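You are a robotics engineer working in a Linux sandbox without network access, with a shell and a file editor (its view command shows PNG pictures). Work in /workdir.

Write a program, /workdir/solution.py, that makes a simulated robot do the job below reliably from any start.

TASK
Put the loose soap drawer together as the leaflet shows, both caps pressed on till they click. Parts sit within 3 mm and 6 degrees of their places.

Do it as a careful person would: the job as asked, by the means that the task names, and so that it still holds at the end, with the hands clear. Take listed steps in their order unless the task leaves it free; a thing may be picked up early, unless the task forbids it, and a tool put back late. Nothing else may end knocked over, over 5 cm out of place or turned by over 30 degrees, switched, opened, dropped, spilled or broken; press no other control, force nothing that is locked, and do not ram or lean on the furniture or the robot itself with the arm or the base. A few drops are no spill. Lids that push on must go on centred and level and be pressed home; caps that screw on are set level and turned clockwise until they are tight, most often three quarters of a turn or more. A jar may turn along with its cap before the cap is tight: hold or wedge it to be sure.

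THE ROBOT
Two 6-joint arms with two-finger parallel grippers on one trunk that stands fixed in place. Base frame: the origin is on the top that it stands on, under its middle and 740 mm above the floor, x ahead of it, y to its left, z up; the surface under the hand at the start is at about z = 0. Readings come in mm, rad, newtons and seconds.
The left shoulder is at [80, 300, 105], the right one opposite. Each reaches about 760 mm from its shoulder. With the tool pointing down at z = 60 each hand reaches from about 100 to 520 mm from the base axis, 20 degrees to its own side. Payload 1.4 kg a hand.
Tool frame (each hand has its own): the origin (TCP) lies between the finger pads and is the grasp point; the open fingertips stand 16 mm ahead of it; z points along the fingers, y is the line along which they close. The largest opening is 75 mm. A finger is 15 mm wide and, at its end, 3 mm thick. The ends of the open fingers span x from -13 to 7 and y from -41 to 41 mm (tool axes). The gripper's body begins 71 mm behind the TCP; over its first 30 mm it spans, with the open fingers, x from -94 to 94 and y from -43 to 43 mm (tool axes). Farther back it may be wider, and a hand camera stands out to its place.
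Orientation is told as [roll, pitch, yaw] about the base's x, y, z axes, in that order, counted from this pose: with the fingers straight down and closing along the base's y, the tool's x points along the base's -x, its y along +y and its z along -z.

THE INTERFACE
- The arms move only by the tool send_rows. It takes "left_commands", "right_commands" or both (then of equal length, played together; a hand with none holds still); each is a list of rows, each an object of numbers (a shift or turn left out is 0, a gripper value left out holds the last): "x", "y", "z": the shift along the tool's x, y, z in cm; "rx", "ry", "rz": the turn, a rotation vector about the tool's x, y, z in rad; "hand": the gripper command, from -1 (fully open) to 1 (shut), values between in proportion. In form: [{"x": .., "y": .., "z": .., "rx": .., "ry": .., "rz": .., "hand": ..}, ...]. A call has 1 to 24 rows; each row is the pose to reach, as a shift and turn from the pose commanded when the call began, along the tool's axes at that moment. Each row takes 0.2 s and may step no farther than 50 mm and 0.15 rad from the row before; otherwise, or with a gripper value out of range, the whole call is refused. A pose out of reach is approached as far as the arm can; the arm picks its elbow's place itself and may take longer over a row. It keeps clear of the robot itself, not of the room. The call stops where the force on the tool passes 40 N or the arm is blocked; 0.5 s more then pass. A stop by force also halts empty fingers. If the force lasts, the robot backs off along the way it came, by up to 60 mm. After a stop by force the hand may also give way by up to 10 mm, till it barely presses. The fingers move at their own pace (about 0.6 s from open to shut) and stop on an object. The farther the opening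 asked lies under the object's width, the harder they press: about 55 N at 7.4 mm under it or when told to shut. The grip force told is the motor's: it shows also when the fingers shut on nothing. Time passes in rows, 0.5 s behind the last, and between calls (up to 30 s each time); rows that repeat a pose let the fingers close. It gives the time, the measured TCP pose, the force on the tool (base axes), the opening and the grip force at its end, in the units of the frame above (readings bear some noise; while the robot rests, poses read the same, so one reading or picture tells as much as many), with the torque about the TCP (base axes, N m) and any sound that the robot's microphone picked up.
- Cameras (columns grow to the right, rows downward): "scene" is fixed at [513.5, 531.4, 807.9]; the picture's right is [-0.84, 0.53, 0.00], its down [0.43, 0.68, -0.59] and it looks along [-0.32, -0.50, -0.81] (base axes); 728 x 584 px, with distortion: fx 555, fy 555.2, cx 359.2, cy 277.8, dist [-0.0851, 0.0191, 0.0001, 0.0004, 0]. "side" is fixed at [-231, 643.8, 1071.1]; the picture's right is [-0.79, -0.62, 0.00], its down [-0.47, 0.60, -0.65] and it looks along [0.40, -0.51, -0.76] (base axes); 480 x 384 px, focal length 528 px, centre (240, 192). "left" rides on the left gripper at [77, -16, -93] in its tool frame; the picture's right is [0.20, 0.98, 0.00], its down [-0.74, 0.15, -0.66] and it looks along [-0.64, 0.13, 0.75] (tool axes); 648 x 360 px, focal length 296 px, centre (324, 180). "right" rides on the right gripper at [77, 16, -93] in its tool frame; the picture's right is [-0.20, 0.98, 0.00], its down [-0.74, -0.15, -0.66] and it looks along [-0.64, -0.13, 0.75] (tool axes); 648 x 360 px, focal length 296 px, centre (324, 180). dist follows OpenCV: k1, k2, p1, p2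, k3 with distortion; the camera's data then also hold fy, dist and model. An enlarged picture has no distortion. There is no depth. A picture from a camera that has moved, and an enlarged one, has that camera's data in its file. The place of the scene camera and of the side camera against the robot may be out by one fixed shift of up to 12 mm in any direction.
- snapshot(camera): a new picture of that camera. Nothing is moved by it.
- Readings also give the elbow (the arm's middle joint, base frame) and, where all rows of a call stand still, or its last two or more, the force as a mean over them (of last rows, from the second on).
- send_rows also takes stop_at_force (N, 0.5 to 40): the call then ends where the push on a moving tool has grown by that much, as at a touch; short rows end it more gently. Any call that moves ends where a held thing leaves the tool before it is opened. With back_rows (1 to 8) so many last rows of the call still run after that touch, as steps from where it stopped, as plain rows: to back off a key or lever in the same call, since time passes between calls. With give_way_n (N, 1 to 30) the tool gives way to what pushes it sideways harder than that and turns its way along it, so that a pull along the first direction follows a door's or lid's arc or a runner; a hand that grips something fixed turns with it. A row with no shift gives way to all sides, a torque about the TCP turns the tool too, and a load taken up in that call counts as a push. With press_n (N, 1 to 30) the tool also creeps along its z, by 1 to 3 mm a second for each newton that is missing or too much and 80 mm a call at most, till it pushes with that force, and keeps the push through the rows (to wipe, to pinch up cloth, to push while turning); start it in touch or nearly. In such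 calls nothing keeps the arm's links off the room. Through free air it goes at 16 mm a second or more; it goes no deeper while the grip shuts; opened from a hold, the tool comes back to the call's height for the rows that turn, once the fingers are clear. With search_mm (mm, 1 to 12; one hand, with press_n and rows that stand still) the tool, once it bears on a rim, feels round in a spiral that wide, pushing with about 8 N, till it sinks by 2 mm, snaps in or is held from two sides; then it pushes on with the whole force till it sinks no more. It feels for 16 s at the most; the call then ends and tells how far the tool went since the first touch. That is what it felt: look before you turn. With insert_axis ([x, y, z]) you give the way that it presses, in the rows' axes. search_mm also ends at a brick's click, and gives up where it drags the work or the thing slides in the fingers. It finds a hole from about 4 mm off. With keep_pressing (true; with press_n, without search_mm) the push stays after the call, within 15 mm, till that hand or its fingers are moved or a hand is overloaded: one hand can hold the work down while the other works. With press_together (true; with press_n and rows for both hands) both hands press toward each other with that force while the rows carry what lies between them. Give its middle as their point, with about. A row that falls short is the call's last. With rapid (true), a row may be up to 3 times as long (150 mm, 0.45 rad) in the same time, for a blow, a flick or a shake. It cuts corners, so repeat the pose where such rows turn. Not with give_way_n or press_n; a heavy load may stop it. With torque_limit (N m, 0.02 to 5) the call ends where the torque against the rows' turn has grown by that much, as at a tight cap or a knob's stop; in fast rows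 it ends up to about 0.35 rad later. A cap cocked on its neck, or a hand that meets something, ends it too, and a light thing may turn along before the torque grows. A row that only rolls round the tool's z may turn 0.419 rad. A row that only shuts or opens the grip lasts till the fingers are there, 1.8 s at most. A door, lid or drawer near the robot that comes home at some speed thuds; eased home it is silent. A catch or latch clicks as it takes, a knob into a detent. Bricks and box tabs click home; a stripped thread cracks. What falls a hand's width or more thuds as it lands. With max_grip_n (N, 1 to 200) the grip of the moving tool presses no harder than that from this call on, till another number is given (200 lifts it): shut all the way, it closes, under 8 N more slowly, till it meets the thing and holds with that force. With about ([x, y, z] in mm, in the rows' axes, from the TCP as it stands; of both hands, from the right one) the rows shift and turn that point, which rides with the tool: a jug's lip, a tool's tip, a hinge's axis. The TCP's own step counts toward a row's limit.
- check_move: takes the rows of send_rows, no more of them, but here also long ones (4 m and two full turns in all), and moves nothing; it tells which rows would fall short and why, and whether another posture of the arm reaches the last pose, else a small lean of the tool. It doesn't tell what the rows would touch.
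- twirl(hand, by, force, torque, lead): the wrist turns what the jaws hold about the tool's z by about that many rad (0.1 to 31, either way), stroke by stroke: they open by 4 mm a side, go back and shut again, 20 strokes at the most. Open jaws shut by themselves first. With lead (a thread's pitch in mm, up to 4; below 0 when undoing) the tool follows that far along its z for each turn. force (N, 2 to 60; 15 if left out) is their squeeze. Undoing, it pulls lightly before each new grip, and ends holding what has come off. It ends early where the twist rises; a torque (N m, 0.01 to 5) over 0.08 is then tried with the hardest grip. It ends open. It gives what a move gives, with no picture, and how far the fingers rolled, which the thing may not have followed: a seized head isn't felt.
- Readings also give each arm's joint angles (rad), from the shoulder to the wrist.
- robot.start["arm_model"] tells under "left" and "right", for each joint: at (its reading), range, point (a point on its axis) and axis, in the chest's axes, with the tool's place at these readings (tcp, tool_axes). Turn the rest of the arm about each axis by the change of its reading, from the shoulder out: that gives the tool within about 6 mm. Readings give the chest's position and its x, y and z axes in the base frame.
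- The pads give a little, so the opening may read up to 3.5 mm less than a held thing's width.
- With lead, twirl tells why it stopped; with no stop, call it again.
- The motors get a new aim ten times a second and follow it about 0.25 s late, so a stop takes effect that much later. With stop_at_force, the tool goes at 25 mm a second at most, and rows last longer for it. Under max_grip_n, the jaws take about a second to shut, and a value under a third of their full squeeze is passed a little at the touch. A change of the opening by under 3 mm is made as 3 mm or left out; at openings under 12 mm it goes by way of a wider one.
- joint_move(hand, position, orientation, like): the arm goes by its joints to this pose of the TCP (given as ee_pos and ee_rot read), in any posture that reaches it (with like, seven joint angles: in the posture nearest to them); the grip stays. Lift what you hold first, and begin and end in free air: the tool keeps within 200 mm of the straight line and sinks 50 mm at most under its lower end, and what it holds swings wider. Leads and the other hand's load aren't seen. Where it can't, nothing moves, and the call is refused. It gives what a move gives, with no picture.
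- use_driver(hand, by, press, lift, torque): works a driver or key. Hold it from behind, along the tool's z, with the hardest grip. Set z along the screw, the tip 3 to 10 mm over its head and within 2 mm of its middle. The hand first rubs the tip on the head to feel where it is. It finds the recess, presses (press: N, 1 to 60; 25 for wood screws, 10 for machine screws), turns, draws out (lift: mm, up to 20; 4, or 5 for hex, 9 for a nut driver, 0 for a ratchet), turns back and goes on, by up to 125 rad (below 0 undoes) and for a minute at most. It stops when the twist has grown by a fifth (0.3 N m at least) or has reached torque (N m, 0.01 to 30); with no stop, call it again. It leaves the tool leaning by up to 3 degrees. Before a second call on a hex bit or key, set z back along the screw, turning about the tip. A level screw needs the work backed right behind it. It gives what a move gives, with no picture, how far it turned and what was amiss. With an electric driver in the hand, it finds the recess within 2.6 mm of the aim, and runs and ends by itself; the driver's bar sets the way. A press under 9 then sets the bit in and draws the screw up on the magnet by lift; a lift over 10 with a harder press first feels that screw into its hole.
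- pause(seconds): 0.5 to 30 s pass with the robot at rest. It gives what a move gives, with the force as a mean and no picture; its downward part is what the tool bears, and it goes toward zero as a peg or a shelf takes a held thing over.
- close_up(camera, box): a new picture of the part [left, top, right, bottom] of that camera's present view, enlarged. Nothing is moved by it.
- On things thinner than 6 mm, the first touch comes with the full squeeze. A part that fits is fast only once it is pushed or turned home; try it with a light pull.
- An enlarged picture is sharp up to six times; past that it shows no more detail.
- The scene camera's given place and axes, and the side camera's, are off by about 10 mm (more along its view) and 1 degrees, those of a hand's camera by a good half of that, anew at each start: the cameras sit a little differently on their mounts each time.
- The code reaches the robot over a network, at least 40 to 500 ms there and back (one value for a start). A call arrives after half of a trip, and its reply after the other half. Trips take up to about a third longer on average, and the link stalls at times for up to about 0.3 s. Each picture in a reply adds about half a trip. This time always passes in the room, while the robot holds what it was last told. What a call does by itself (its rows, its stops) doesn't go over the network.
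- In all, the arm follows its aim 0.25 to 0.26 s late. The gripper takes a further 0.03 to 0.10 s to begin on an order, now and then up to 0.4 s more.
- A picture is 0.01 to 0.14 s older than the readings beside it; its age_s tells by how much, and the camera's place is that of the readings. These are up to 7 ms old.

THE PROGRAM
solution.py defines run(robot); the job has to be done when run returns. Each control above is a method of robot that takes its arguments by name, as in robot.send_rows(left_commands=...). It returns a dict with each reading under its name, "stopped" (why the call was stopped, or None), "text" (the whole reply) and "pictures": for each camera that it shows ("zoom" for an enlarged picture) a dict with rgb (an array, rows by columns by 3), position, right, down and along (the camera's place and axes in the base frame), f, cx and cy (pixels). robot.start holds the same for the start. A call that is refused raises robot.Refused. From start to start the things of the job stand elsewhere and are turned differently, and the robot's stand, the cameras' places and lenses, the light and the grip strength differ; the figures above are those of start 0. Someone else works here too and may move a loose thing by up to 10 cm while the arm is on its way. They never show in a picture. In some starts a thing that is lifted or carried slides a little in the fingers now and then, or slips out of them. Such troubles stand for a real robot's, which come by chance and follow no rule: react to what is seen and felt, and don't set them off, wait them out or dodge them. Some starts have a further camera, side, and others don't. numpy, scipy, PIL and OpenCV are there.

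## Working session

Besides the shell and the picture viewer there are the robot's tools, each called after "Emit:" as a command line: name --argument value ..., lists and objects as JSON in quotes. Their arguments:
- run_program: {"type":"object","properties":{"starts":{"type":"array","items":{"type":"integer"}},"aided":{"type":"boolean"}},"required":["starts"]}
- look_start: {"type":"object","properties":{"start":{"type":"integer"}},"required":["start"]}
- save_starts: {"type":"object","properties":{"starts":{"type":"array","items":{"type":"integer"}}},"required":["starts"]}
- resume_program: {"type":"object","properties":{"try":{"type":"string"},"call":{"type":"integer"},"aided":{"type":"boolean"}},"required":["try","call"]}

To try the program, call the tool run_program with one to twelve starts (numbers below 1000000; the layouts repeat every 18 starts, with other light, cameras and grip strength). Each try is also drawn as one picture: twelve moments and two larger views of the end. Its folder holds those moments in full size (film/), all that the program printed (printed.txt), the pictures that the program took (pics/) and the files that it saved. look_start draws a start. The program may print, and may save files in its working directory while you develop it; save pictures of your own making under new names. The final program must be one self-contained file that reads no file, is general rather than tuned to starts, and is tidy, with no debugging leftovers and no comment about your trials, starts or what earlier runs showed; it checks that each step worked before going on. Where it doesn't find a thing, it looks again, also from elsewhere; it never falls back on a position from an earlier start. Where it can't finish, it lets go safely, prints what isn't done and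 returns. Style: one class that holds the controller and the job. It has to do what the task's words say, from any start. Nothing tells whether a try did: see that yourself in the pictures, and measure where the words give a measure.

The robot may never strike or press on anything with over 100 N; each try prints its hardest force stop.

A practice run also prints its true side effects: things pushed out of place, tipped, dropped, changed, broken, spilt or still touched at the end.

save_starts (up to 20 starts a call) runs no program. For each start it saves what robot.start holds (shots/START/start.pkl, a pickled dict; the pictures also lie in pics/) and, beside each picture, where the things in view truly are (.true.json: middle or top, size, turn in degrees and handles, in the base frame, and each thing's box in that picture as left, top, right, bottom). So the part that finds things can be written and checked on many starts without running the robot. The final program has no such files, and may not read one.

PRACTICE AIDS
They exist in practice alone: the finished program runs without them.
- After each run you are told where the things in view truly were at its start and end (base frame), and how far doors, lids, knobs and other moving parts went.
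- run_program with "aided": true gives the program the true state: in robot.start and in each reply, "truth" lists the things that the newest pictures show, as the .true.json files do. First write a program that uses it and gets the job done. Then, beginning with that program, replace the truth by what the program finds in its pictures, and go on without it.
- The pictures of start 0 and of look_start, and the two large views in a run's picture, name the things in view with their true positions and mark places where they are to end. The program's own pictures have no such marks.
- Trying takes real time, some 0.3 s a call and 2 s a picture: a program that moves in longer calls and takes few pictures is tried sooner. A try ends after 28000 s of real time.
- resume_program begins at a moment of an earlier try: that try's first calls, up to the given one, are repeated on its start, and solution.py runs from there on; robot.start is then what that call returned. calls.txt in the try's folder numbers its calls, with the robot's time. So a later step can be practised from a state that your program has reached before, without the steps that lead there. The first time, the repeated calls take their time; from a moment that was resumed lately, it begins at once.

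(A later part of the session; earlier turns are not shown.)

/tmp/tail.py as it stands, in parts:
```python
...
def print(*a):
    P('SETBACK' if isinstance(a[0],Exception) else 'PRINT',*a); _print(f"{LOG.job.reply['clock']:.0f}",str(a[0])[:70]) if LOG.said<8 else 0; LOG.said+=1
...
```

Emit:
run_program --starts '[288,289,290,291,292,293,294,295,296,297,298,299]'

```text
start 288: the program ran to its end; ended at 781 s after 445 calls; force stops 0; side effects: none; picture: runs/030_start288/film.png
truly, at the start (base frame, mm): long divider middle [272.0, 226.0, 22.0], turned -88.0 degrees; short divider middle [395.0, 366.0, 40.0], turned -88.0 degrees; liquid gate middle [315.0, 364.0, 40.0], turned -88.0 degrees; softener cup middle [348.0, -78.0, 39.0], turned -78.0 degrees; prewash sieve middle [268.0, -210.0, 38.0], turned 18.0 degrees; level float middle [219.0, 298.0, 23.0], turned 19.0 degrees; drawer front panel middle [452.0, -102.0, 47.0], turned -88.0 degrees; siphon cap middle [403.0, -4.0, 21.0], turned -140.0 degrees; release catch middle [415.0, -142.0, 22.0], turned 147.0 degrees; soap drawer middle [352.0, 114.0, 42.0], turned -88.0 degrees; soap drawer parts board middle [342.0, 115.0, 12.0], turned -88.0 degrees; soap drawer leaflet middle [607.0, 107.0, 133.0], turned -85.0 degrees; small yellow t-shirt middle [264.0, 600.0, 30.0], its own corners (two of the hem, then the upper outer ends) [[210.0, 582.0, 1.0], [221.0, 645.0, 1.0], [243.0, 694.0, 1.0], [309.0, 583.0, 1.0]], the middle of its top edge [250.0, 650.0, 33.0], 21% lying open
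truly, at the end (base frame, mm): long divider middle [352.0, 103.0, 44.0], turned -88.0 degrees; short divider middle [331.0, 71.0, 44.0], turned 92.0 degrees; liquid gate middle [401.0, 147.0, 44.0], turned 92.0 degrees; softener cup middle [391.0, 72.0, 43.0], turned -88.0 degrees; prewash sieve middle [296.0, 68.0, 42.0], turned 92.0 degrees; level float middle [321.0, 146.0, 27.0], turned 1.0 degrees; drawer front panel middle [253.0, 111.0, 49.0], turned -88.0 degrees; siphon cap middle [416.0, 73.0, 49.0], turned 7.0 degrees; release catch middle [426.0, 149.0, 60.0], turned 147.0 degrees; hand towel middle [115.0, -481.0, 433.0], its own corners [[-6.0, -487.0, 305.0], [233.0, -488.0, 307.0], [230.0, -465.0, 315.0], [-3.0, -476.0, 316.0]], 6% lying open; soap drawer middle [352.0, 114.0, 42.0], turned -88.0 degrees; soap drawer parts board middle [342.0, 115.0, 12.0], turned -88.0 degrees; small yellow t-shirt middle [264.0, 600.0, 30.0], its own corners (two of the hem, then the upper outer ends) [[210.0, 582.0, 1.0], [221.0, 645.0, 1.0], [243.0, 694.0, 1.0], [309.0, 583.0, 1.0]], the middle of its top edge [250.0, 650.0, 33.0], 21% lying open; soap drawer leaflet middle [607.0, 107.0, 133.0], turned -85.0 degrees
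The soap drawer is put together.

start 289: the program ran to its end; ended at 930 s after 475 calls; force stops 0; side effects: none; picture: runs/030_start289/film.png
truly, at the start (base frame, mm): long divider middle [274.0, 235.0, 40.0], turned -89.0 degrees; short divider middle [332.0, 341.0, 40.0], turned -89.0 degrees; liquid gate middle [252.0, 340.0, 40.0], turned -89.0 degrees; softener cup middle [247.0, -65.0, 39.0], turned -89.0 degrees; prewash sieve middle [197.0, -227.0, 38.0], turned 34.0 degrees; level float middle [182.0, 289.0, 23.0], turned 114.0 degrees; drawer front panel middle [395.0, -245.0, 46.0], turned -57.0 degrees; siphon cap middle [240.0, -122.0, 21.0], turned 35.0 degrees; release catch middle [199.0, -155.0, 22.0], turned -113.0 degrees; soap drawer leaflet middle [547.0, 124.0, 133.0], turned -90.0 degrees; soap drawer middle [285.0, 90.0, 42.0], turned -89.0 degrees; soap drawer parts board middle [275.0, 90.0, 12.0], turned -89.0 degrees; small yellow t-shirt middle [205.0, 576.0, 30.0], its own corners (two of the hem, then the upper outer ends) [[151.0, 559.0, 1.0], [162.0, 622.0, 1.0], [185.0, 671.0, 1.0], [249.0, 559.0, 1.0]], the middle of its top edge [192.0, 627.0, 33.0], 21% lying open
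truly, at the end (base frame, mm): long divider middle [285.0, 78.0, 44.0], turned -89.0 degrees; short divider middle [264.0, 47.0, 44.0], turned -89.0 degrees; liquid gate middle [335.0, 122.0, 44.0], turned 90.0 degrees; softener cup middle [324.0, 47.0, 43.0], turned -89.0 degrees; prewash sieve middle [230.0, 45.0, 42.0], turned 91.0 degrees; level float middle [255.0, 121.0, 27.0], turned 71.0 degrees; drawer front panel middle [187.0, 89.0, 49.0], turned -89.0 degrees; siphon cap middle [349.0, 47.0, 49.0], turned 92.0 degrees; release catch middle [360.0, 123.0, 60.0], turned -40.0 degrees; soap drawer middle [285.0, 90.0, 42.0], turned -89.0 degrees; soap drawer parts board middle [275.0, 90.0, 12.0], turned -89.0 degrees; soap drawer leaflet middle [547.0, 124.0, 133.0], turned -90.0 degrees; small yellow t-shirt middle [205.0, 576.0, 30.0], its own corners (two of the hem, then the upper outer ends) [[151.0, 559.0, 1.0], [162.0, 622.0, 1.0], [185.0, 671.0, 1.0], [249.0, 559.0, 1.0]], the middle of its top edge [192.0, 627.0, 33.0], 21% lying open
the short divider has slipped from the left hand
The soap drawer is put together.

start 290: the program ran to its end; ended at 682 s after 411 calls; force stops 0; side effects: none; picture: runs/030_start290/film.png
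truly, at the start (base frame, mm): long divider middle [350.0, 124.0, 40.0], turned -97.0 degrees; short divider middle [423.0, 221.0, 40.0], turned -97.0 degrees; liquid gate middle [343.0, 230.0, 40.0], turned -97.0 degrees; softener cup middle [309.0, -181.0, 39.0], turned -42.0 degrees; prewash sieve middle [217.0, -314.0, 38.0], turned -161.0 degrees; level float middle [228.0, 126.0, 23.0], turned -23.0 degrees; drawer front panel middle [421.0, -273.0, 47.0], turned 82.0 degrees; siphon cap middle [393.0, -167.0, 22.0], turned -27.0 degrees; release catch middle [278.0, -363.0, 10.0], turned 59.0 degrees; small yellow t-shirt middle [328.0, 471.0, 30.0], its own corners (two of the hem, then the upper outer ends) [[273.0, 462.0, 1.0], [293.0, 522.0, 1.0], [322.0, 568.0, 1.0], [370.0, 448.0, 1.0]], the middle of its top edge [323.0, 523.0, 33.0], 21% lying open; soap drawer middle [342.0, -21.0, 42.0], turned -97.0 degrees; soap drawer parts board middle [332.0, -20.0, 12.0], turned -97.0 degrees; soap drawer leaflet middle [588.0, -33.0, 133.0], turned -96.0 degrees; shower head body middle [585.0, 236.0, -169.0], turned -97.0 degrees; shower head parts board middle [591.0, 235.0, -198.0], turned -97.0 degrees
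truly, at the end (base frame, mm): long divider middle [340.0, -33.0, 44.0], turned -97.0 degrees; short divider middle [315.0, -62.0, 44.0], turned -97.0 degrees; liquid gate middle [395.0, 4.0, 44.0], turned -97.0 degrees; softener cup middle [375.0, -70.0, 43.0], turned -97.0 degrees; prewash sieve middle [281.0, -58.0, 42.0], turned -97.0 degrees; level float middle [316.0, 14.0, 27.0], turned -38.0 degrees; drawer front panel middle [244.0, -9.0, 49.0], turned -97.0 degrees; siphon cap middle [400.0, -73.0, 49.0], turned 11.0 degrees; release catch middle [420.0, 1.0, 60.0], turned 143.0 degrees; small yellow t-shirt middle [328.0, 471.0, 30.0], its own corners (two of the hem, then the upper outer ends) [[273.0, 462.0, 1.0], [293.0, 522.0, 1.0], [322.0, 568.0, 1.0], [370.0, 448.0, 1.0]], the middle of its top edge [323.0, 523.0, 33.0], 21% lying open; soap drawer middle [342.0, -21.0, 42.0], turned -97.0 degrees; soap drawer parts board middle [332.0, -20.0, 12.0], turned -97.0 degrees; hand towel middle [18.0, -574.0, 433.0], its own corners [[-103.0, -562.0, 305.0], [133.0, -599.0, 307.0], [134.0, -576.0, 315.0], [-98.0, -552.0, 316.0]], 6% lying open; soap drawer leaflet middle [588.0, -33.0, 133.0], turned -96.0 degrees
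The soap drawer is put together.

start 291: the program ran to its end; ended at 833 s after 436 calls; force stops 0; side effects: none; picture: runs/030_start291/film.png
truly, at the start (base frame, mm): long divider middle [332.0, 204.0, 40.0], turned -89.0 degrees; short divider middle [390.0, 310.0, 40.0], turned -89.0 degrees; liquid gate middle [310.0, 308.0, 40.0], turned -89.0 degrees; softener cup middle [309.0, -97.0, 39.0], turned -89.0 degrees; prewash sieve middle [292.0, -284.0, 35.0], turned -100.0 degrees; level float middle [143.0, 254.0, 11.0], turned -157.0 degrees; drawer front panel middle [444.0, -159.0, 47.0], turned -89.0 degrees; siphon cap middle [360.0, -161.0, 33.0], turned -89.0 degrees; release catch middle [260.0, -206.0, 22.0], turned 57.0 degrees; soap drawer middle [346.0, 59.0, 42.0], turned -89.0 degrees; soap drawer parts board middle [336.0, 59.0, 12.0], turned -89.0 degrees; soap drawer leaflet middle [599.0, 90.0, 133.0], turned -92.0 degrees; small yellow t-shirt middle [260.0, 544.0, 30.0], its own corners (two of the hem, then the upper outer ends) [[207.0, 527.0, 1.0], [218.0, 590.0, 1.0], [240.0, 639.0, 1.0], [305.0, 528.0, 1.0]], the middle of its top edge [247.0, 595.0, 33.0], 21% lying open
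truly, at the end (base frame, mm): long divider middle [346.0, 47.0, 44.0], turned -89.0 degrees; short divider middle [324.0, 16.0, 44.0], turned -89.0 degrees; liquid gate middle [395.0, 91.0, 44.0], turned 91.0 degrees; softener cup middle [384.0, 15.0, 43.0], turned -89.0 degrees; prewash sieve middle [288.0, 14.0, 42.0], turned 91.0 degrees; level float middle [315.0, 91.0, 27.0], turned -10.0 degrees; drawer front panel middle [247.0, 57.0, 49.0], turned -89.0 degrees; siphon cap middle [409.0, 15.0, 49.0], turned -59.0 degrees; release catch middle [420.0, 93.0, 60.0], turned -173.0 degrees; hand towel middle [104.0, -535.0, 433.0], its own corners [[-17.0, -541.0, 305.0], [222.0, -543.0, 307.0], [220.0, -520.0, 315.0], [-14.0, -530.0, 316.0]], 6% lying open; soap drawer middle [346.0, 59.0, 42.0], turned -89.0 degrees; small yellow t-shirt middle [260.0, 544.0, 30.0], its own corners (two of the hem, then the upper outer ends) [[207.0, 527.0, 1.0], [218.0, 590.0, 1.0], [240.0, 639.0, 1.0], [305.0, 528.0, 1.0]], the middle of its top edge [247.0, 595.0, 33.0], 21% lying open; soap drawer parts board middle [336.0, 59.0, 12.0], turned -89.0 degrees; soap drawer leaflet middle [599.0, 90.0, 133.0], turned -92.0 degrees
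the softener cup is not seen where it should be
the release catch has slipped from the left hand
The soap drawer is put together.

start 292: the program ran to its end; ended at 669 s after 406 calls; force stops 0; side effects: none; picture: runs/030_start292/film.png
truly, at the start (base frame, mm): long divider middle [295.0, 140.0, 40.0], turned -83.0 degrees; short divider middle [341.0, 252.0, 40.0], turned -83.0 degrees; liquid gate middle [261.0, 242.0, 40.0], turned -83.0 degrees; softener cup middle [268.0, -182.0, 39.0], turned 6.0 degrees; prewash sieve middle [309.0, -318.0, 38.0], turned 1.0 degrees; level float middle [116.0, 173.0, 11.0], turned 62.0 degrees; drawer front panel middle [445.0, -208.0, 47.0], turned -83.0 degrees; siphon cap middle [362.0, -219.0, 33.0], turned -83.0 degrees; release catch middle [395.0, -274.0, 22.0], turned 53.0 degrees; small yellow t-shirt middle [186.0, 471.0, 30.0], its own corners (two of the hem, then the upper outer ends) [[135.0, 448.0, 1.0], [139.0, 512.0, 1.0], [156.0, 563.0, 1.0], [233.0, 459.0, 1.0]], the middle of its top edge [168.0, 520.0, 33.0], 21% lying open; soap drawer middle [324.0, -2.0, 42.0], turned -83.0 degrees; soap drawer parts board middle [314.0, -3.0, 12.0], turned -83.0 degrees; soap drawer leaflet middle [585.0, -21.0, 133.0], turned -84.0 degrees
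truly, at the end (base frame, mm): long divider middle [325.0, -14.0, 44.0], turned -83.0 degrees; short divider middle [307.0, -47.0, 44.0], turned -82.0 degrees; liquid gate middle [369.0, 36.0, 44.0], turned -82.0 degrees; softener cup middle [368.0, -41.0, 43.0], turned -83.0 degrees; prewash sieve middle [273.0, -53.0, 42.0], turned 97.0 degrees; level float middle [290.0, 26.0, 27.0], turned 114.0 degrees; drawer front panel middle [226.0, -15.0, 49.0], turned -83.0 degrees; siphon cap middle [392.0, -37.0, 49.0], turned -80.0 degrees; release catch middle [394.0, 39.0, 60.0], turned -39.0 degrees; small yellow t-shirt middle [186.0, 471.0, 30.0], its own corners (two of the hem, then the upper outer ends) [[135.0, 448.0, 1.0], [139.0, 512.0, 1.0], [156.0, 563.0, 1.0], [233.0, 459.0, 1.0]], the middle of its top edge [168.0, 520.0, 33.0], 21% lying open; hand towel middle [148.0, -619.0, 433.0], its own corners [[29.0, -637.0, 305.0], [266.0, -614.0, 307.0], [261.0, -591.0, 315.0], [31.0, -626.0, 316.0]], 6% lying open; soap drawer middle [324.0, -2.0, 42.0], turned -83.0 degrees; soap drawer parts board middle [314.0, -3.0, 12.0], turned -83.0 degrees; soap drawer leaflet middle [585.0, -21.0, 133.0], turned -84.0 degrees
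the release catch is not seen where it should be
the release catch is not as it seemed
The soap drawer is put together.

start 293: the program ran to its end; ended at 806 s after 499 calls; force stops 0; side effects: none; picture: runs/030_start293/film.png
truly, at the start (base frame, mm): long divider middle [342.0, 150.0, 40.0], turned -80.0 degrees; short divider middle [383.0, 264.0, 40.0], turned -80.0 degrees; liquid gate middle [304.0, 250.0, 40.0], turned -80.0 degrees; softener cup middle [381.0, -170.0, 39.0], turned -158.0 degrees; prewash sieve middle [387.0, -303.0, 38.0], turned 154.0 degrees; level float middle [207.0, 298.0, 23.0], turned -160.0 degrees; drawer front panel middle [508.0, -191.0, 47.0], turned -80.0 degrees; siphon cap middle [451.0, -143.0, 22.0], turned -24.0 degrees; release catch middle [454.0, -218.0, 22.0], turned -94.0 degrees; small yellow t-shirt middle [219.0, 475.0, 30.0], its own corners (two of the hem, then the upper outer ends) [[168.0, 450.0, 1.0], [170.0, 514.0, 1.0], [184.0, 566.0, 1.0], [266.0, 466.0, 1.0]], the middle of its top edge [198.0, 524.0, 33.0], 21% lying open; soap drawer middle [377.0, 9.0, 42.0], turned -80.0 degrees; soap drawer parts board middle [368.0, 7.0, 12.0], turned -80.0 degrees; soap drawer leaflet middle [635.0, 34.0, 133.0], turned -79.0 degrees
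truly, at the end (base frame, mm): long divider middle [379.0, -3.0, 44.0], turned -80.0 degrees; short divider middle [364.0, -37.0, 44.0], turned -80.0 degrees; liquid gate middle [421.0, 48.0, 44.0], turned -80.0 degrees; softener cup middle [423.0, -30.0, 43.0], turned -80.0 degrees; prewash sieve middle [329.0, -45.0, 42.0], turned -80.0 degrees; level float middle [342.0, 35.0, 27.0], turned 94.0 degrees; drawer front panel middle [280.0, -8.0, 49.0], turned -80.0 degrees; siphon cap middle [447.0, -25.0, 49.0], turned -32.0 degrees; release catch middle [446.0, 53.0, 60.0], turned -136.0 degrees; small yellow t-shirt middle [219.0, 475.0, 30.0], its own corners (two of the hem, then the upper outer ends) [[168.0, 450.0, 1.0], [170.0, 514.0, 1.0], [184.0, 566.0, 1.0], [266.0, 466.0, 1.0]], the middle of its top edge [198.0, 524.0, 33.0], 21% lying open; soap drawer middle [378.0, 9.0, 42.0], turned -80.0 degrees; soap drawer parts board middle [368.0, 7.0, 12.0], turned -80.0 degrees
the siphon cap does not go in
the level float is not as it seemed
The soap drawer is put together.

start 294: the program ran to its end; ended at 807 s after 454 calls; force stops 0; side effects: none; picture: runs/030_start294/film.png
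truly, at the start (base frame, mm): long divider middle [341.0, 167.0, 40.0], turned -82.0 degrees; short divider middle [385.0, 279.0, 40.0], turned -82.0 degrees; liquid gate middle [305.0, 268.0, 40.0], turned -82.0 degrees; softener cup middle [355.0, -135.0, 39.0], turned -82.0 degrees; prewash sieve middle [420.0, -281.0, 38.0], turned 7.0 degrees; level float middle [184.0, 137.0, 11.0], turned -78.0 degrees; drawer front panel middle [496.0, -179.0, 47.0], turned -82.0 degrees; siphon cap middle [429.0, -184.0, 22.0], turned -41.0 degrees; release catch middle [366.0, -328.0, 9.0], turned -168.0 degrees; small yellow t-shirt middle [226.0, 495.0, 30.0], its own corners (two of the hem, then the upper outer ends) [[175.0, 471.0, 1.0], [178.0, 535.0, 1.0], [194.0, 587.0, 1.0], [273.0, 484.0, 1.0]], the middle of its top edge [207.0, 544.0, 33.0], 21% lying open; soap drawer middle [372.0, 25.0, 42.0], turned -82.0 degrees; soap drawer parts board middle [362.0, 23.0, 12.0], turned -82.0 degrees; soap drawer leaflet middle [620.0, 52.0, 133.0], turned -85.0 degrees; peg carousel parts board middle [251.0, 295.0, -177.0], turned -82.0 degrees; shower head parts board middle [543.0, 338.0, -198.0], turned -82.0 degrees
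truly, at the end (base frame, mm): long divider middle [374.0, 13.0, 44.0], turned -81.0 degrees; short divider middle [356.0, -20.0, 44.0], turned -82.0 degrees; liquid gate middle [416.0, 64.0, 44.0], turned -81.0 degrees; softener cup middle [417.0, -14.0, 43.0], turned -81.0 degrees; prewash sieve middle [322.0, -27.0, 42.0], turned 98.0 degrees; level float middle [337.0, 52.0, 27.0], turned 61.0 degrees; drawer front panel middle [274.0, 11.0, 49.0], turned -81.0 degrees; siphon cap middle [442.0, -11.0, 49.0], turned -70.0 degrees; release catch middle [441.0, 68.0, 60.0], turned -24.0 degrees; small yellow t-shirt middle [226.0, 495.0, 30.0], its own corners (two of the hem, then the upper outer ends) [[175.0, 471.0, 1.0], [178.0, 535.0, 1.0], [194.0, 587.0, 1.0], [273.0, 484.0, 1.0]], the middle of its top edge [207.0, 544.0, 33.0], 21% lying open; hand towel middle [207.0, -595.0, 433.0], its own corners [[88.0, -616.0, 305.0], [325.0, -588.0, 307.0], [319.0, -566.0, 315.0], [89.0, -604.0, 316.0]], 6% lying open; soap drawer middle [372.0, 25.0, 42.0], turned -81.0 degrees; soap drawer parts board middle [362.0, 23.0, 12.0], turned -82.0 degrees
The soap drawer is put together.

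start 295: the program ran to its end; ended at 927 s after 503 calls; force stops 0; side effects: none; picture: runs/030_start295/film.png
truly, at the start (base frame, mm): long divider middle [368.0, 75.0, 24.0], turned -103.0 degrees; short divider middle [449.0, 179.0, 40.0], turned -103.0 degrees; liquid gate middle [371.0, 198.0, 40.0], turned -103.0 degrees; softener cup middle [226.0, -193.0, 39.0], turned -177.0 degrees; prewash sieve middle [231.0, -349.0, 38.0], turned 99.0 degrees; level float middle [222.0, 216.0, 11.0], turned 64.0 degrees; drawer front panel middle [383.0, -288.0, 47.0], turned -103.0 degrees; siphon cap middle [288.0, -238.0, 21.0], turned 170.0 degrees; release catch middle [412.0, -365.0, 9.0], turned -108.0 degrees; small yellow t-shirt middle [382.0, 439.0, 30.0], its own corners (two of the hem, then the upper outer ends) [[326.0, 435.0, 1.0], [352.0, 493.0, 1.0], [386.0, 536.0, 1.0], [421.0, 411.0, 1.0]], the middle of its top edge [382.0, 491.0, 33.0], 21% lying open; soap drawer middle [343.0, -53.0, 42.0], turned -103.0 degrees; soap drawer leaflet middle [590.0, -89.0, 133.0], turned -104.0 degrees; soap drawer parts board middle [333.0, -50.0, 12.0], turned -103.0 degrees
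truly, at the end (base frame, mm): long divider middle [340.0, -64.0, 44.0], turned -103.0 degrees; short divider middle [311.0, -89.0, 44.0], turned -103.0 degrees; liquid gate middle [398.0, -34.0, 44.0], turned -103.0 degrees; softener cup middle [370.0, -105.0, 43.0], turned -104.0 degrees; prewash sieve middle [277.0, -83.0, 42.0], turned 76.0 degrees; level float middle [321.0, -15.0, 27.0], turned 152.0 degrees; drawer front panel middle [247.0, -29.0, 49.0], turned -103.0 degrees; release catch middle [423.0, -39.0, 60.0], turned 18.0 degrees; small yellow t-shirt middle [382.0, 439.0, 30.0], its own corners (two of the hem, then the upper outer ends) [[326.0, 435.0, 1.0], [352.0, 493.0, 1.0], [386.0, 536.0, 1.0], [421.0, 411.0, 1.0]], the middle of its top edge [382.0, 491.0, 33.0], 21% lying open; soap drawer middle [343.0, -53.0, 42.0], turned -103.0 degrees; soap drawer parts board middle [333.0, -50.0, 12.0], turned -103.0 degrees; soap drawer leaflet middle [590.0, -89.0, 133.0], turned -104.0 degrees
The soap drawer is put together.

start 296: the program ran to its end; ended at 768 s after 430 calls; force stops 0; side effects: none; picture: runs/030_start296/film.png
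truly, at the start (base frame, mm): long divider middle [409.0, 176.0, 40.0], turned -104.0 degrees; short divider middle [493.0, 263.0, 40.0], turned -104.0 degrees; liquid gate middle [415.0, 282.0, 40.0], turned -104.0 degrees; softener cup middle [320.0, -138.0, 39.0], turned -155.0 degrees; prewash sieve middle [225.0, -255.0, 38.0], turned 121.0 degrees; level float middle [281.0, 322.0, 11.0], turned 56.0 degrees; drawer front panel middle [419.0, -204.0, 47.0], turned -104.0 degrees; siphon cap middle [417.0, 135.0, 22.0], turned -22.0 degrees; release catch middle [286.0, -273.0, 22.0], turned -115.0 degrees; small yellow t-shirt middle [430.0, 523.0, 30.0], its own corners (two of the hem, then the upper outer ends) [[374.0, 520.0, 1.0], [401.0, 578.0, 1.0], [436.0, 620.0, 1.0], [469.0, 495.0, 1.0]], the middle of its top edge [431.0, 575.0, 33.0], 21% lying open; soap drawer middle [383.0, 33.0, 42.0], turned -104.0 degrees; soap drawer parts board middle [373.0, 35.0, 12.0], turned -104.0 degrees; peg carousel parts board middle [376.0, 328.0, -177.0], turned -104.0 degrees; soap drawer leaflet middle [642.0, -13.0, 133.0], turned -106.0 degrees; shower head parts board middle [662.0, 256.0, -198.0], turned -104.0 degrees
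truly, at the end (base frame, mm): long divider middle [380.0, 21.0, 44.0], turned -104.0 degrees; short divider middle [352.0, -3.0, 44.0], turned 76.0 degrees; liquid gate middle [440.0, 50.0, 44.0], turned 75.0 degrees; softener cup middle [410.0, -19.0, 43.0], turned -105.0 degrees; prewash sieve middle [316.0, 4.0, 42.0], turned 77.0 degrees; level float middle [363.0, 71.0, 27.0], turned 81.0 degrees; drawer front panel middle [288.0, 57.0, 49.0], turned -104.0 degrees; siphon cap middle [434.0, -25.0, 49.0], turned 82.0 degrees; release catch middle [464.0, 45.0, 60.0], turned -75.0 degrees; small yellow t-shirt middle [430.0, 523.0, 30.0], its own corners (two of the hem, then the upper outer ends) [[374.0, 520.0, 1.0], [401.0, 578.0, 1.0], [436.0, 620.0, 1.0], [469.0, 495.0, 1.0]], the middle of its top edge [431.0, 575.0, 33.0], 21% lying open; hand towel middle [-8.0, -475.0, 433.0], its own corners [[-126.0, -449.0, 305.0], [103.0, -515.0, 307.0], [107.0, -492.0, 315.0], [-120.0, -439.0, 316.0]], 6% lying open; soap drawer middle [384.0, 33.0, 42.0], turned -104.0 degrees; soap drawer parts board middle [373.0, 35.0, 12.0], turned -104.0 degrees
The soap drawer is put together.

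start 297: the program ran to its end; ended at 844 s after 503 calls; force stops 0; side effects: none; picture: runs/030_start297/film.png
truly, at the start (base frame, mm): long divider middle [423.0, 192.0, 40.0], turned -101.0 degrees; short divider middle [502.0, 284.0, 40.0], turned -101.0 degrees; liquid gate middle [423.0, 299.0, 40.0], turned -101.0 degrees; softener cup middle [313.0, -104.0, 39.0], turned 177.0 degrees; prewash sieve middle [286.0, -209.0, 38.0], turned -101.0 degrees; level float middle [309.0, 398.0, 11.0], turned -103.0 degrees; drawer front panel middle [457.0, -186.0, 47.0], turned -101.0 degrees; siphon cap middle [386.0, -92.0, 22.0], turned -34.0 degrees; release catch middle [353.0, -319.0, 9.0], turned -5.0 degrees; small yellow t-shirt middle [423.0, 540.0, 30.0], its own corners (two of the hem, then the upper outer ends) [[367.0, 534.0, 1.0], [391.0, 593.0, 1.0], [423.0, 637.0, 1.0], [464.0, 514.0, 1.0]], the middle of its top edge [421.0, 592.0, 33.0], 21% lying open; soap drawer middle [406.0, 48.0, 42.0], turned -101.0 degrees; soap drawer parts board middle [396.0, 49.0, 12.0], turned -101.0 degrees; soap drawer leaflet middle [654.0, 6.0, 133.0], turned -100.0 degrees
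truly, at the end (base frame, mm): long divider middle [404.0, 35.0, 44.0], turned -101.0 degrees; short divider middle [377.0, 9.0, 44.0], turned 79.0 degrees; liquid gate middle [461.0, 69.0, 44.0], turned 80.0 degrees; softener cup middle [436.0, -4.0, 43.0], turned -101.0 degrees; prewash sieve middle [342.0, 15.0, 42.0], turned -101.0 degrees; level float middle [382.0, 84.0, 27.0], turned -60.0 degrees; drawer front panel middle [309.0, 65.0, 49.0], turned -101.0 degrees; siphon cap middle [460.0, -8.0, 49.0], turned 7.0 degrees; release catch middle [486.0, 65.0, 60.0], turned -87.0 degrees; hand towel middle [47.0, -483.0, 433.0], its own corners [[-73.0, -464.0, 305.0], [160.0, -516.0, 307.0], [162.0, -493.0, 315.0], [-68.0, -454.0, 316.0]], 6% lying open; small yellow t-shirt middle [423.0, 540.0, 30.0], its own corners (two of the hem, then the upper outer ends) [[367.0, 534.0, 1.0], [391.0, 593.0, 1.0], [423.0, 637.0, 1.0], [464.0, 514.0, 1.0]], the middle of its top edge [421.0, 592.0, 33.0], 21% lying open; soap drawer middle [406.0, 47.0, 42.0], turned -101.0 degrees; soap drawer parts board middle [396.0, 49.0, 12.0], turned -101.0 degrees
the level float is not seen where it should be
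the level float is not as it seemed
The soap drawer is put together.

start 298: the program ran to its end; ended at 792 s after 455 calls; force stops 0; side effects: none; picture: runs/030_start298/film.png
truly, at the start (base frame, mm): long divider middle [352.0, 152.0, 40.0], turned -91.0 degrees; short divider middle [413.0, 256.0, 40.0], turned -91.0 degrees; liquid gate middle [333.0, 257.0, 40.0], turned -91.0 degrees; softener cup middle [354.0, -166.0, 39.0], turned -14.0 degrees; prewash sieve middle [285.0, -267.0, 38.0], turned -91.0 degrees; level float middle [201.0, 294.0, 11.0], turned 120.0 degrees; drawer front panel middle [449.0, -215.0, 47.0], turned -91.0 degrees; siphon cap middle [262.0, -208.0, 22.0], turned -20.0 degrees; release catch middle [499.0, -275.0, 9.0], turned 91.0 degrees; small yellow t-shirt middle [293.0, 495.0, 30.0], its own corners (two of the hem, then the upper outer ends) [[238.0, 479.0, 1.0], [252.0, 542.0, 1.0], [276.0, 591.0, 1.0], [337.0, 476.0, 1.0]], the middle of its top edge [282.0, 546.0, 33.0], 21% lying open; soap drawer middle [359.0, 7.0, 42.0], turned -91.0 degrees; soap drawer parts board middle [349.0, 7.0, 12.0], turned -91.0 degrees; soap drawer leaflet middle [622.0, -8.0, 133.0], turned -90.0 degrees
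truly, at the end (base frame, mm): long divider middle [360.0, -5.0, 44.0], turned -91.0 degrees; short divider middle [337.0, -35.0, 44.0], turned -91.0 degrees; liquid gate middle [410.0, 37.0, 44.0], turned -91.0 degrees; softener cup middle [398.0, -39.0, 43.0], turned -91.0 degrees; prewash sieve middle [303.0, -36.0, 42.0], turned -91.0 degrees; level float middle [331.0, 39.0, 27.0], turned 92.0 degrees; drawer front panel middle [260.0, 8.0, 49.0], turned -91.0 degrees; siphon cap middle [423.0, -39.0, 49.0], turned 16.0 degrees; release catch middle [435.0, 37.0, 60.0], turned -161.0 degrees; small yellow t-shirt middle [293.0, 495.0, 30.0], its own corners (two of the hem, then the upper outer ends) [[238.0, 479.0, 1.0], [252.0, 542.0, 1.0], [276.0, 591.0, 1.0], [337.0, 476.0, 1.0]], the middle of its top edge [282.0, 546.0, 33.0], 21% lying open; hand towel middle [96.0, -578.0, 433.0], its own corners [[-25.0, -579.0, 305.0], [213.0, -590.0, 307.0], [212.0, -567.0, 315.0], [-22.0, -568.0, 316.0]], 6% lying open; soap drawer middle [360.0, 7.0, 42.0], turned -91.0 degrees; soap drawer parts board middle [349.0, 7.0, 12.0], turned -91.0 degrees
The soap drawer is put together.

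start 299: the program ran to its end; ended at 782 s after 440 calls; force stops 0; side effects: none; picture: runs/030_start299/film.png
truly, at the start (base frame, mm): long divider middle [376.0, 220.0, 40.0], turned -99.0 degrees; short divider middle [451.0, 314.0, 40.0], turned -99.0 degrees; liquid gate middle [372.0, 326.0, 40.0], turned -99.0 degrees; softener cup middle [301.0, -73.0, 39.0], turned -99.0 degrees; prewash sieve middle [276.0, -162.0, 38.0], turned -40.0 degrees; level float middle [237.0, 307.0, 11.0], turned -25.0 degrees; drawer front panel middle [424.0, -157.0, 47.0], turned -99.0 degrees; siphon cap middle [378.0, -105.0, 22.0], turned -19.0 degrees; release catch middle [366.0, -283.0, 9.0], turned 170.0 degrees; soap drawer middle [364.0, 75.0, 42.0], turned -99.0 degrees; soap drawer parts board middle [354.0, 76.0, 12.0], turned -99.0 degrees; small yellow t-shirt middle [363.0, 567.0, 30.0], its own corners (two of the hem, then the upper outer ends) [[307.0, 559.0, 1.0], [329.0, 619.0, 1.0], [359.0, 665.0, 1.0], [404.0, 543.0, 1.0]], the middle of its top edge [359.0, 620.0, 33.0], 21% lying open; soap drawer leaflet middle [604.0, 10.0, 133.0], turned -97.0 degrees
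truly, at the end (base frame, mm): long divider middle [362.0, 63.0, 44.0], turned -99.0 degrees; short divider middle [336.0, 36.0, 44.0], turned 82.0 degrees; liquid gate middle [418.0, 98.0, 44.0], turned 81.0 degrees; softener cup middle [394.0, 26.0, 43.0], turned -99.0 degrees; prewash sieve middle [301.0, 41.0, 42.0], turned -99.0 degrees; level float middle [339.0, 111.0, 27.0], turned -12.0 degrees; drawer front panel middle [267.0, 89.0, 49.0], turned -99.0 degrees; siphon cap middle [419.0, 22.0, 49.0], turned 83.0 degrees; release catch middle [443.0, 95.0, 60.0], turned 47.0 degrees; soap drawer middle [364.0, 75.0, 42.0], turned -99.0 degrees; soap drawer parts board middle [354.0, 76.0, 12.0], turned -99.0 degrees; small yellow t-shirt middle [363.0, 567.0, 30.0], its own corners (two of the hem, then the upper outer ends) [[307.0, 559.0, 1.0], [329.0, 619.0, 1.0], [359.0, 665.0, 1.0], [404.0, 543.0, 1.0]], the middle of its top edge [359.0, 620.0, 33.0], 21% lying open
The soap drawer is put together.
```

View /workdir/runs/030_start295/film.png

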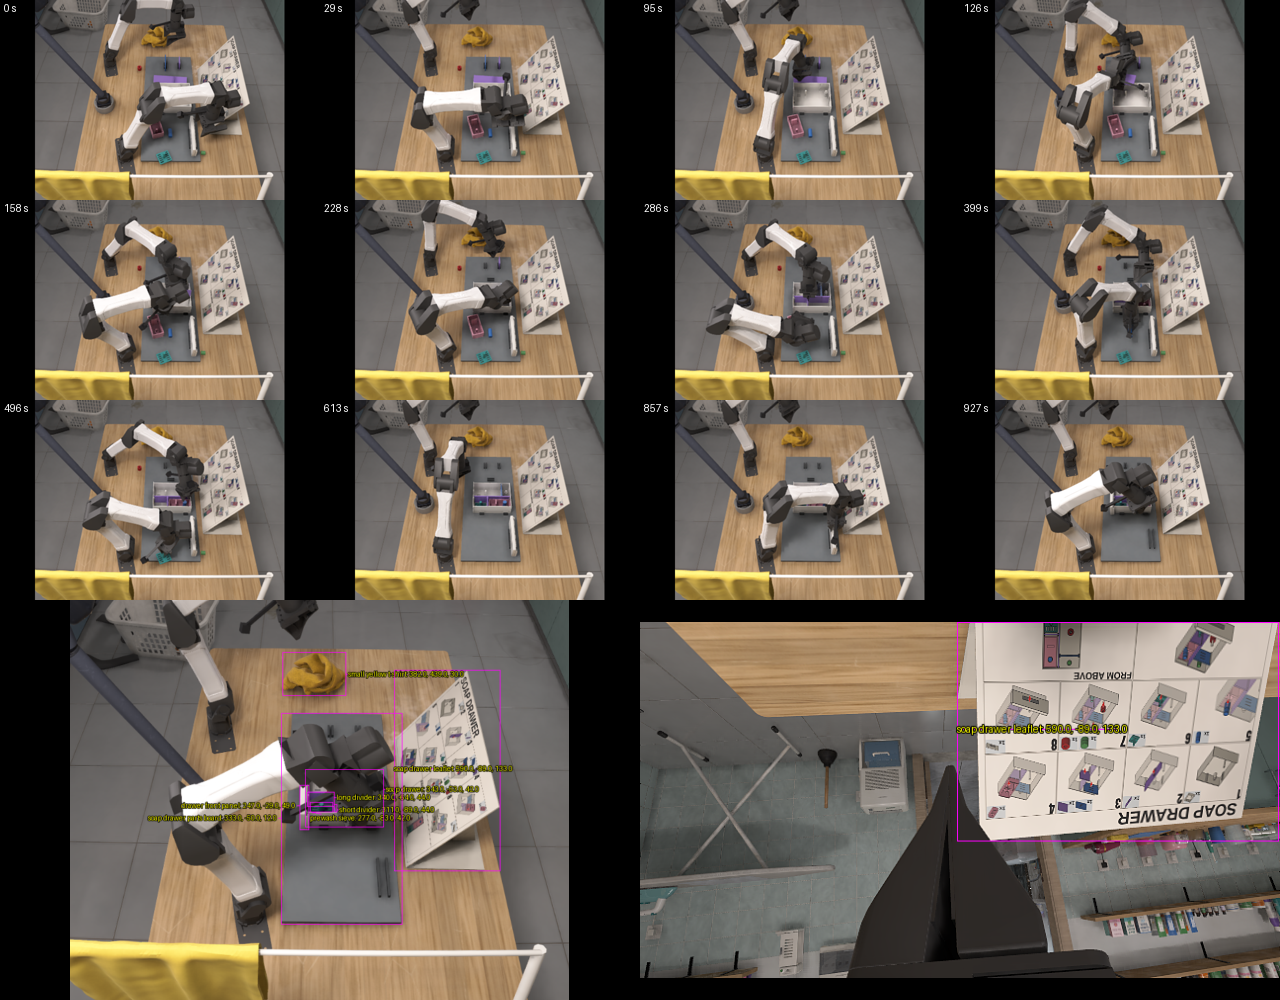

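```bash
cd /workdir && ls runs/030_start295/pics | tail -12; grep -n -i "click\|snap\|thud" runs/030_start295/calls.txt | head; tail -5 runs/030_start295/calls.txt | cut -c1-300
cat > /tmp/off.py <<'E'
import numpy as np
# drawer(x,y,turn), long, short, gate, cup, sieve, float, panel, siphon, catch
D={288:[(352,114,-88),(352,103),(331,71),(401,147),(391,72),(296,68),(321,146),(253,111),(416,73),(426,149)],
289:[(285,90,-89),(285,78),(264,47),(335,122),(324,47),(230,45),(255,121),(187,89),(349,47),(360,123)],
290:[(342,-21,-97),(340,-33),(315,-62),(395,4),(375,-70),(281,-58),(316,14),(244,-9),(400,-73),(420,1)],
291:[(346,59,-89),(346,47),(324,16),(395,91),(384,15),(288,14),(315,91),(247,57),(409,15),(420,93)],
292:[(324,-2,-83),(325,-14),(307,-47),(369,36),(368,-41),(273,-53),(290,26),(226,-15),(392,-37),(394,39)],
293:[(378,9,-80),(379,-3),(364,-37),(421,48),(423,-30),(329,-45),(342,35),(280,-8),(447,-25),(446,53)],
294:[(372,25,-81.4),(374,13),(356,-20),(416,64),(417,-14),(322,-27),(337,52),(274,11),(442,-11),(441,68)],
295:[(343,-53,-103),(340,-64),(311,-89),(398,-34),(370,-105),(277,-83),(321,-15),(247,-29),(np.nan,0),(423,-39)],
296:[(384,33,-104),(380,21),(352,-3),(440,50),(410,-19),(316,4),(363,71),(288,57),(434,-25),(464,45)],
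297:[(406,47,-101),(404,35),(377,9),(461,69),(436,-4),(342,15),(382,84),(309,65),(460,-8),(486,65)],
298:[(360,7,-91),(360,-5),(337,-35),(410,37),(398,-39),(303,-36),(331,39),(260,8),(423,-39),(435,37)],
299:[(364,75,-99),(362,63),(336,36),(418,98),(394,26),(301,41),(339,111),(267,89),(419,22),(443,95)]}
N=np.array([(0,-12),(-22,-43),(50,31),(37.7,-43.8),(-57.2,-43.8),(-30,32),(-98.7,0),(62.7,-43.8),(75,32)])
for k,v in D.items():
    a=np.radians(v[0][2]+90); R=np.array([[np.cos(a),-np.sin(a)],[np.sin(a),np.cos(a)]])
    l=(np.array(v[1:])-v[0][:2])@R
    print(k,np.round(np.linalg.norm(l-N,axis=1),1), np.round(l[3],1), np.round(l[4],1))
E
python /tmp/off.py
```

```text
543_zoom.json
543_zoom.png
544_zoom.json
544_zoom.png
545_zoom.json
545_zoom.png
546_zoom.json
546_zoom.png
548_zoom.json
548_zoom.png
549_zoom.json
549_zoom.png
499 915.6 s close_up
500 916.0 s close_up
501 920.5 s send_rows
502 926.0 s send_rows
503 927.1 s send_rows
288 [1.1 0.9 0.3 0.5 0.4 1.1 0.6 0.6 0.4] [ 37.5 -43.3] [-57.6 -44. ]
289 [0.2 0.5 0.6 0.6 1.4 0.7 1.  0.6 0.6] [ 38.2 -43.7] [-55.8 -44. ]
290 [0.5 1.  0.5 1.3 1.2 0.4 0.  1.4 0.7] [ 38.7 -44.6] [-56.  -44.2]
291 [0.2 0.8 0.5 1.  1.6 0.7 0.4 1.4 0.8] [ 37.2 -44.7] [-58.8 -44. ]
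292 [0.5 0.5 1.4 1.2 0.7 0.3 1.  0.9 0.6] [ 38.9 -44.1] [-56.8 -44.4]
293 [1.1 0.3 0.9 2.4 1.  0.9 0.8 1.8 0.6] [ 37.5 -46.2] [-57.6 -44.7]
294 [0.2 1.1 1.2 1.8 0.1 0.6 0.9 2.5 0.4] [ 38.7 -45.3] [-57.2 -43.9]
295 [0.8 1.3 0.7 0.9 0.5 0.1 1.8 nan 0.4] [ 38.  -44.6] [-57.6 -44.1]
296 [1.2 0.5 1.  0.4 1.9 0.5 0.3 0.4 1. ] [ 37.8 -44.2] [-59.  -44.6]
297 [0.4 0.8 1.1 1.6 0.5 0.7 0.8 0.8 0.9] [ 39.2 -44.3] [-56.7 -43.6]
298 [0.2 0.7 0.5 1.9 1.  0.7 1.5 1.5 0.9] [ 38.8 -45.3] [-56.2 -44. ]
299 [0.2 0.5 0.3 0.4 0.5 0.5 1.5 0.1 0.2] [ 37.3 -43.7] [-56.9 -43.4]
```

```bash
cd /workdir && python - <<'E'
from PIL import Image
import json
a=[Image.open(f'runs/030_start295/pics/{n}_zoom.png') for n in (548,549)]
print([i.size for i in a])
o=Image.new('RGB',(sum(i.width for i in a),max(i.height for i in a)))
x=0
for i in a: o.paste(i,(x,0)); x+=i.width
o.save('/tmp/e.jpg',quality=90)
E
grep -n "def park" -A28 solution.py; tail -12 runs/030_start295/calls.txt
```

```text
[(648, 360), (648, 360)]
1555:    def park(self, arm):
1556-        if np.abs(arm.joints - PARKED).max() > 0.1:
1557-            self.travel(arm, PARKED)
1558-
1559-    def glide(self, arm, goal, pace=10.0, start=None, **options):
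1560-        """Goes straight to a true tool pose, by so many millimetres a row. Tells whether it was stopped."""
1561-        here = self.tool(arm) if start is None else start
1562-        step = step_to(here, goal)
1563-        count = int(max(np.linalg.norm(step[:3]) / pace, np.linalg.norm(step[3:]) / 0.08)) + 1
1564-        way = joints_for(arm, inverse(arm.slip) @ nudged(here, np.linspace(0, 1, count + 1)[1:, None] * step))
1565-        if np.isnan(way).any() or leeway(way[-1]) < 0.005:
1566-            raise Setback(f"the {arm.hand} arm cannot reach")
1567-        return self.send(arm, way, **options)
1568-
1569-    def miss(self, arm, goal):
1570-        """How far the tool is from a pose, in millimetres at its tip and a hand's width from there."""
1571-        step = step_to(self.tool(arm), goal)
1572-        return max(np.linalg.norm(step[:3]), 80 * np.linalg.norm(step[3:]))
1573-
1574-    def settle(self, arm, goal, within):
1575-        """Friction lets the tool come to rest a little off, and differently each time: tries until it is close."""
1576-        for lap in range(5):
1577-            if self.miss(arm, goal) < within * (1 + 0.15 * lap):
1578-                break
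1579-            if self.glide(arm, goal):
1580-                raise Setback(f"the {arm.hand} hand has met something")
1581-
1582-    def back_off(self, arm, shift, **options):
1583-        """Shifts the tool as far along a line as the arm reaches."""
492 907.9 s send_rows
493 909.9 s send_rows
494 910.1 s close_up
495 910.3 s close_up
496 910.5 s close_up
497 910.7 s close_up
498 915.5 s send_rows
499 915.6 s close_up
500 916.0 s close_up
501 920.5 s send_rows
502 926.0 s send_rows
503 927.1 s send_rows
```

View /tmp/e.jpg

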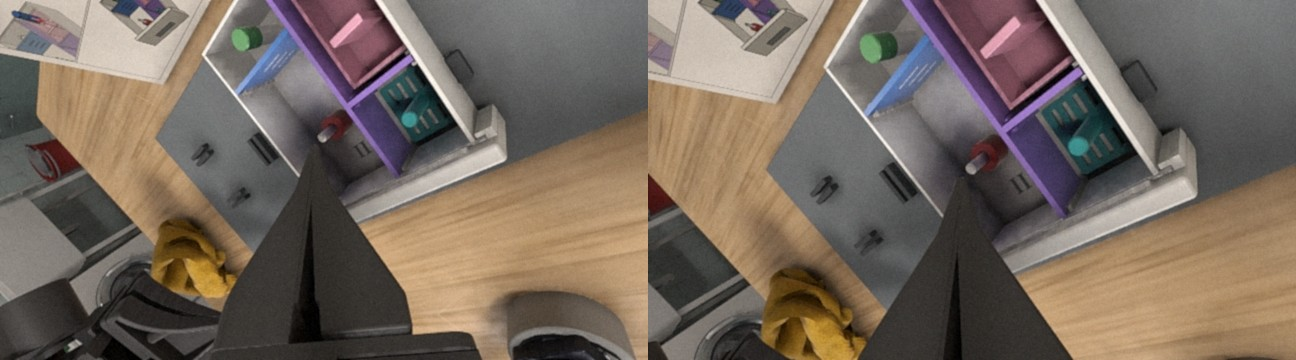

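```bash
cd /workdir && python - <<'E'
from PIL import Image
import json
a=[Image.open(f'runs/030_start295/pics/{n}_zoom.png').resize((648,360)) for n in (543,544,545,546)]
o=Image.new('RGB',(1296,720))
for k,i in enumerate(a): o.paste(i,(648*(k%2),360*(k//2)))
o.save('/tmp/e.jpg',quality=90)
E
grep -n "^PARKED" solution.py; grep -n "def glance" -A32 solution.py; grep -n "def look_from" -A50 solution.py
```

```text
1385:PARKED = np.array([0.0, -0.25, 1.4, 1.45, 0.0, 0.0])
1651:    def glance(self, arm):
1652-        """A hand's whole view, which also adds to the calibration of its arm."""
1653-        seen = self.shoot(self.lens(arm.hand))
1654-        camera = seen.camera
1655-        if self.anchor(seen) and camera.count > 150:
1656-            arm.sightings.append((camera.joints, camera.pose, camera.left))
1657-            calibrate(arm)
1658-            arm.slip = pose()
1659-        self.follow(camera)
1660-        return seen
1661-
1662-    def follow(self, camera):
1663-        """Takes a hand's pose from where its camera has been found."""
1664-        if camera.arm:
1665-            camera.arm.slip = camera.pose @ inverse(tool_at(camera.arm, camera.joints) @ camera.arm.mount)
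1666-
1667-    def look_from(self, arm, points, near, far, judge=lambda eyes: 0, but=None, steep=(0.6, 1.45), opening=None):
1668-        """Brings a hand's camera to where it sees the points. The judge adds a cost for each place."""
1669-        target, others = points.mean(0), self.bodies(self.other(arm))
1670-        joints, eyes = vantages(arm, target, near, far, steep)
1671-        hidden = np.mean([cast(self.scene(but) + others, point, eyes - point)[0] < 1 for point in points], axis=0)
1672-        cost = 0.2 * np.abs(joints - arm.joints).sum(1) + 0.1 / leeway(joints) + 5 * hidden + judge(eyes)
1673-        obstacles, width, choices = self.obstacles(arm), max(arm.width, opening or 0), []
1674-        for index in np.argsort(cost)[:min(300, (hidden < 0.9).sum())]:
1675-            if (clearance(arm_balls(arm, joints[index], width), others, 47) > 46
1676-                    and room_for(arm, joints[index][None], width, obstacles, 26)[0] > 25):
1677-                share = self.shows(self.lens(arm.hand, joints[index]), points, but)
1678-                choices += [(cost[index] + 5 * (1 - share - hidden[index]), index)] * bool(share)
1679-            if len(choices) > 7:
1680-                break
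1681-        for _, index in sorted(choices)[:3]:
1682-            way = self.way_to(arm, joints[index], opening)
1683-            if way is not None:
1667:    def look_from(self, arm, points, near, far, judge=lambda eyes: 0, but=None, steep=(0.6, 1.45), opening=None):
1668-        """Brings a hand's camera to where it sees the points. The judge adds a cost for each place."""
1669-        target, others = points.mean(0), self.bodies(self.other(arm))
1670-        joints, eyes = vantages(arm, target, near, far, steep)
1671-        hidden = np.mean([cast(self.scene(but) + others, point, eyes - point)[0] < 1 for point in points], axis=0)
1672-        cost = 0.2 * np.abs(joints - arm.joints).sum(1) + 0.1 / leeway(joints) + 5 * hidden + judge(eyes)
1673-        obstacles, width, choices = self.obstacles(arm), max(arm.width, opening or 0), []
1674-        for index in np.argsort(cost)[:min(300, (hidden < 0.9).sum())]:
1675-            if (clearance(arm_balls(arm, joints[index], width), others, 47) > 46
1676-                    and room_for(arm, joints[index][None], width, obstacles, 26)[0] > 25):
1677-                share = self.shows(self.lens(arm.hand, joints[index]), points, but)
1678-                choices += [(cost[index] + 5 * (1 - share - hidden[index]), index)] * bool(share)
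1679-            if len(choices) > 7:
1680-                break
1681-        for _, index in sorted(choices)[:3]:
1682-            way = self.way_to(arm, joints[index], opening)
1683-            if way is not None:
1684-                self.travel(arm, joints[index], opening, way)
1685-                return True
1686-        return False
1687-
1688-    # ------------------------------------------------------------ getting the bearings
1689-
1690-    def tour(self, arm):
1691-        """Whole views of spots all over the top. The first ones also show how the hand's camera sits."""
1692-        side, views = np.sign(arm.base[1, 3]), []
1693-
1694-        def judge(eyes):
1695-            apart = np.min([np.linalg.norm(eyes - seen.camera.pose[:3, 3], axis=1) for seen in views], 0, initial=150)
1696-            return np.maximum(60 - side * eyes[:, 1], 0) / 35 - eyes[:, 2] / 200 - apart / 100
1697-
1698-        self.park(self.other(arm))
1699-        for index, (x, y) in enumerate(TOUR):
1700-            if self.look_from(arm, np.array([[x, side * y, 20.0]]), 280, 450, judge, opening=WIDEST * (index < 2)):
1701-                views.append(self.shoot(self.lens(arm.hand)))
1702-            if index == 1:
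1703-                self.find_mount(arm, views)
1704-        return views
1705-
1706-    def find_mount(self, arm, views):
1707-        """Finds how a hand's camera sits, by the open fingers in its pictures."""
1708-        along = np.r_[arm.mount[:3, 2], 0, 0, 0]
1709-        camera = body(arm.hand, None, arm.mount, spread(4.5, 0.55) + 8 ** 2 * np.outer(along, along))
1710-        fingers = gripper_bodies(arm.hand, pose(), arm.width)
1711-        own = [Record(**{**vars(seen), "camera": camera, "arms": [], "riders": []}) for seen in views]
1712-        own.append(view(self.pictures[arm.hand], self.gains[arm.hand], camera))
1713-        search(own, camera, fingers[:2], fingers[:3])
1714-        camera.doubt = spread(2.5, 0.5)
1715-        fit(own, fingers[:2], fingers[:3], 4)
1716-        if camera.score < 0.35:
1717-            raise Setback(f"the {arm.hand} camera does not see its fingers")
```

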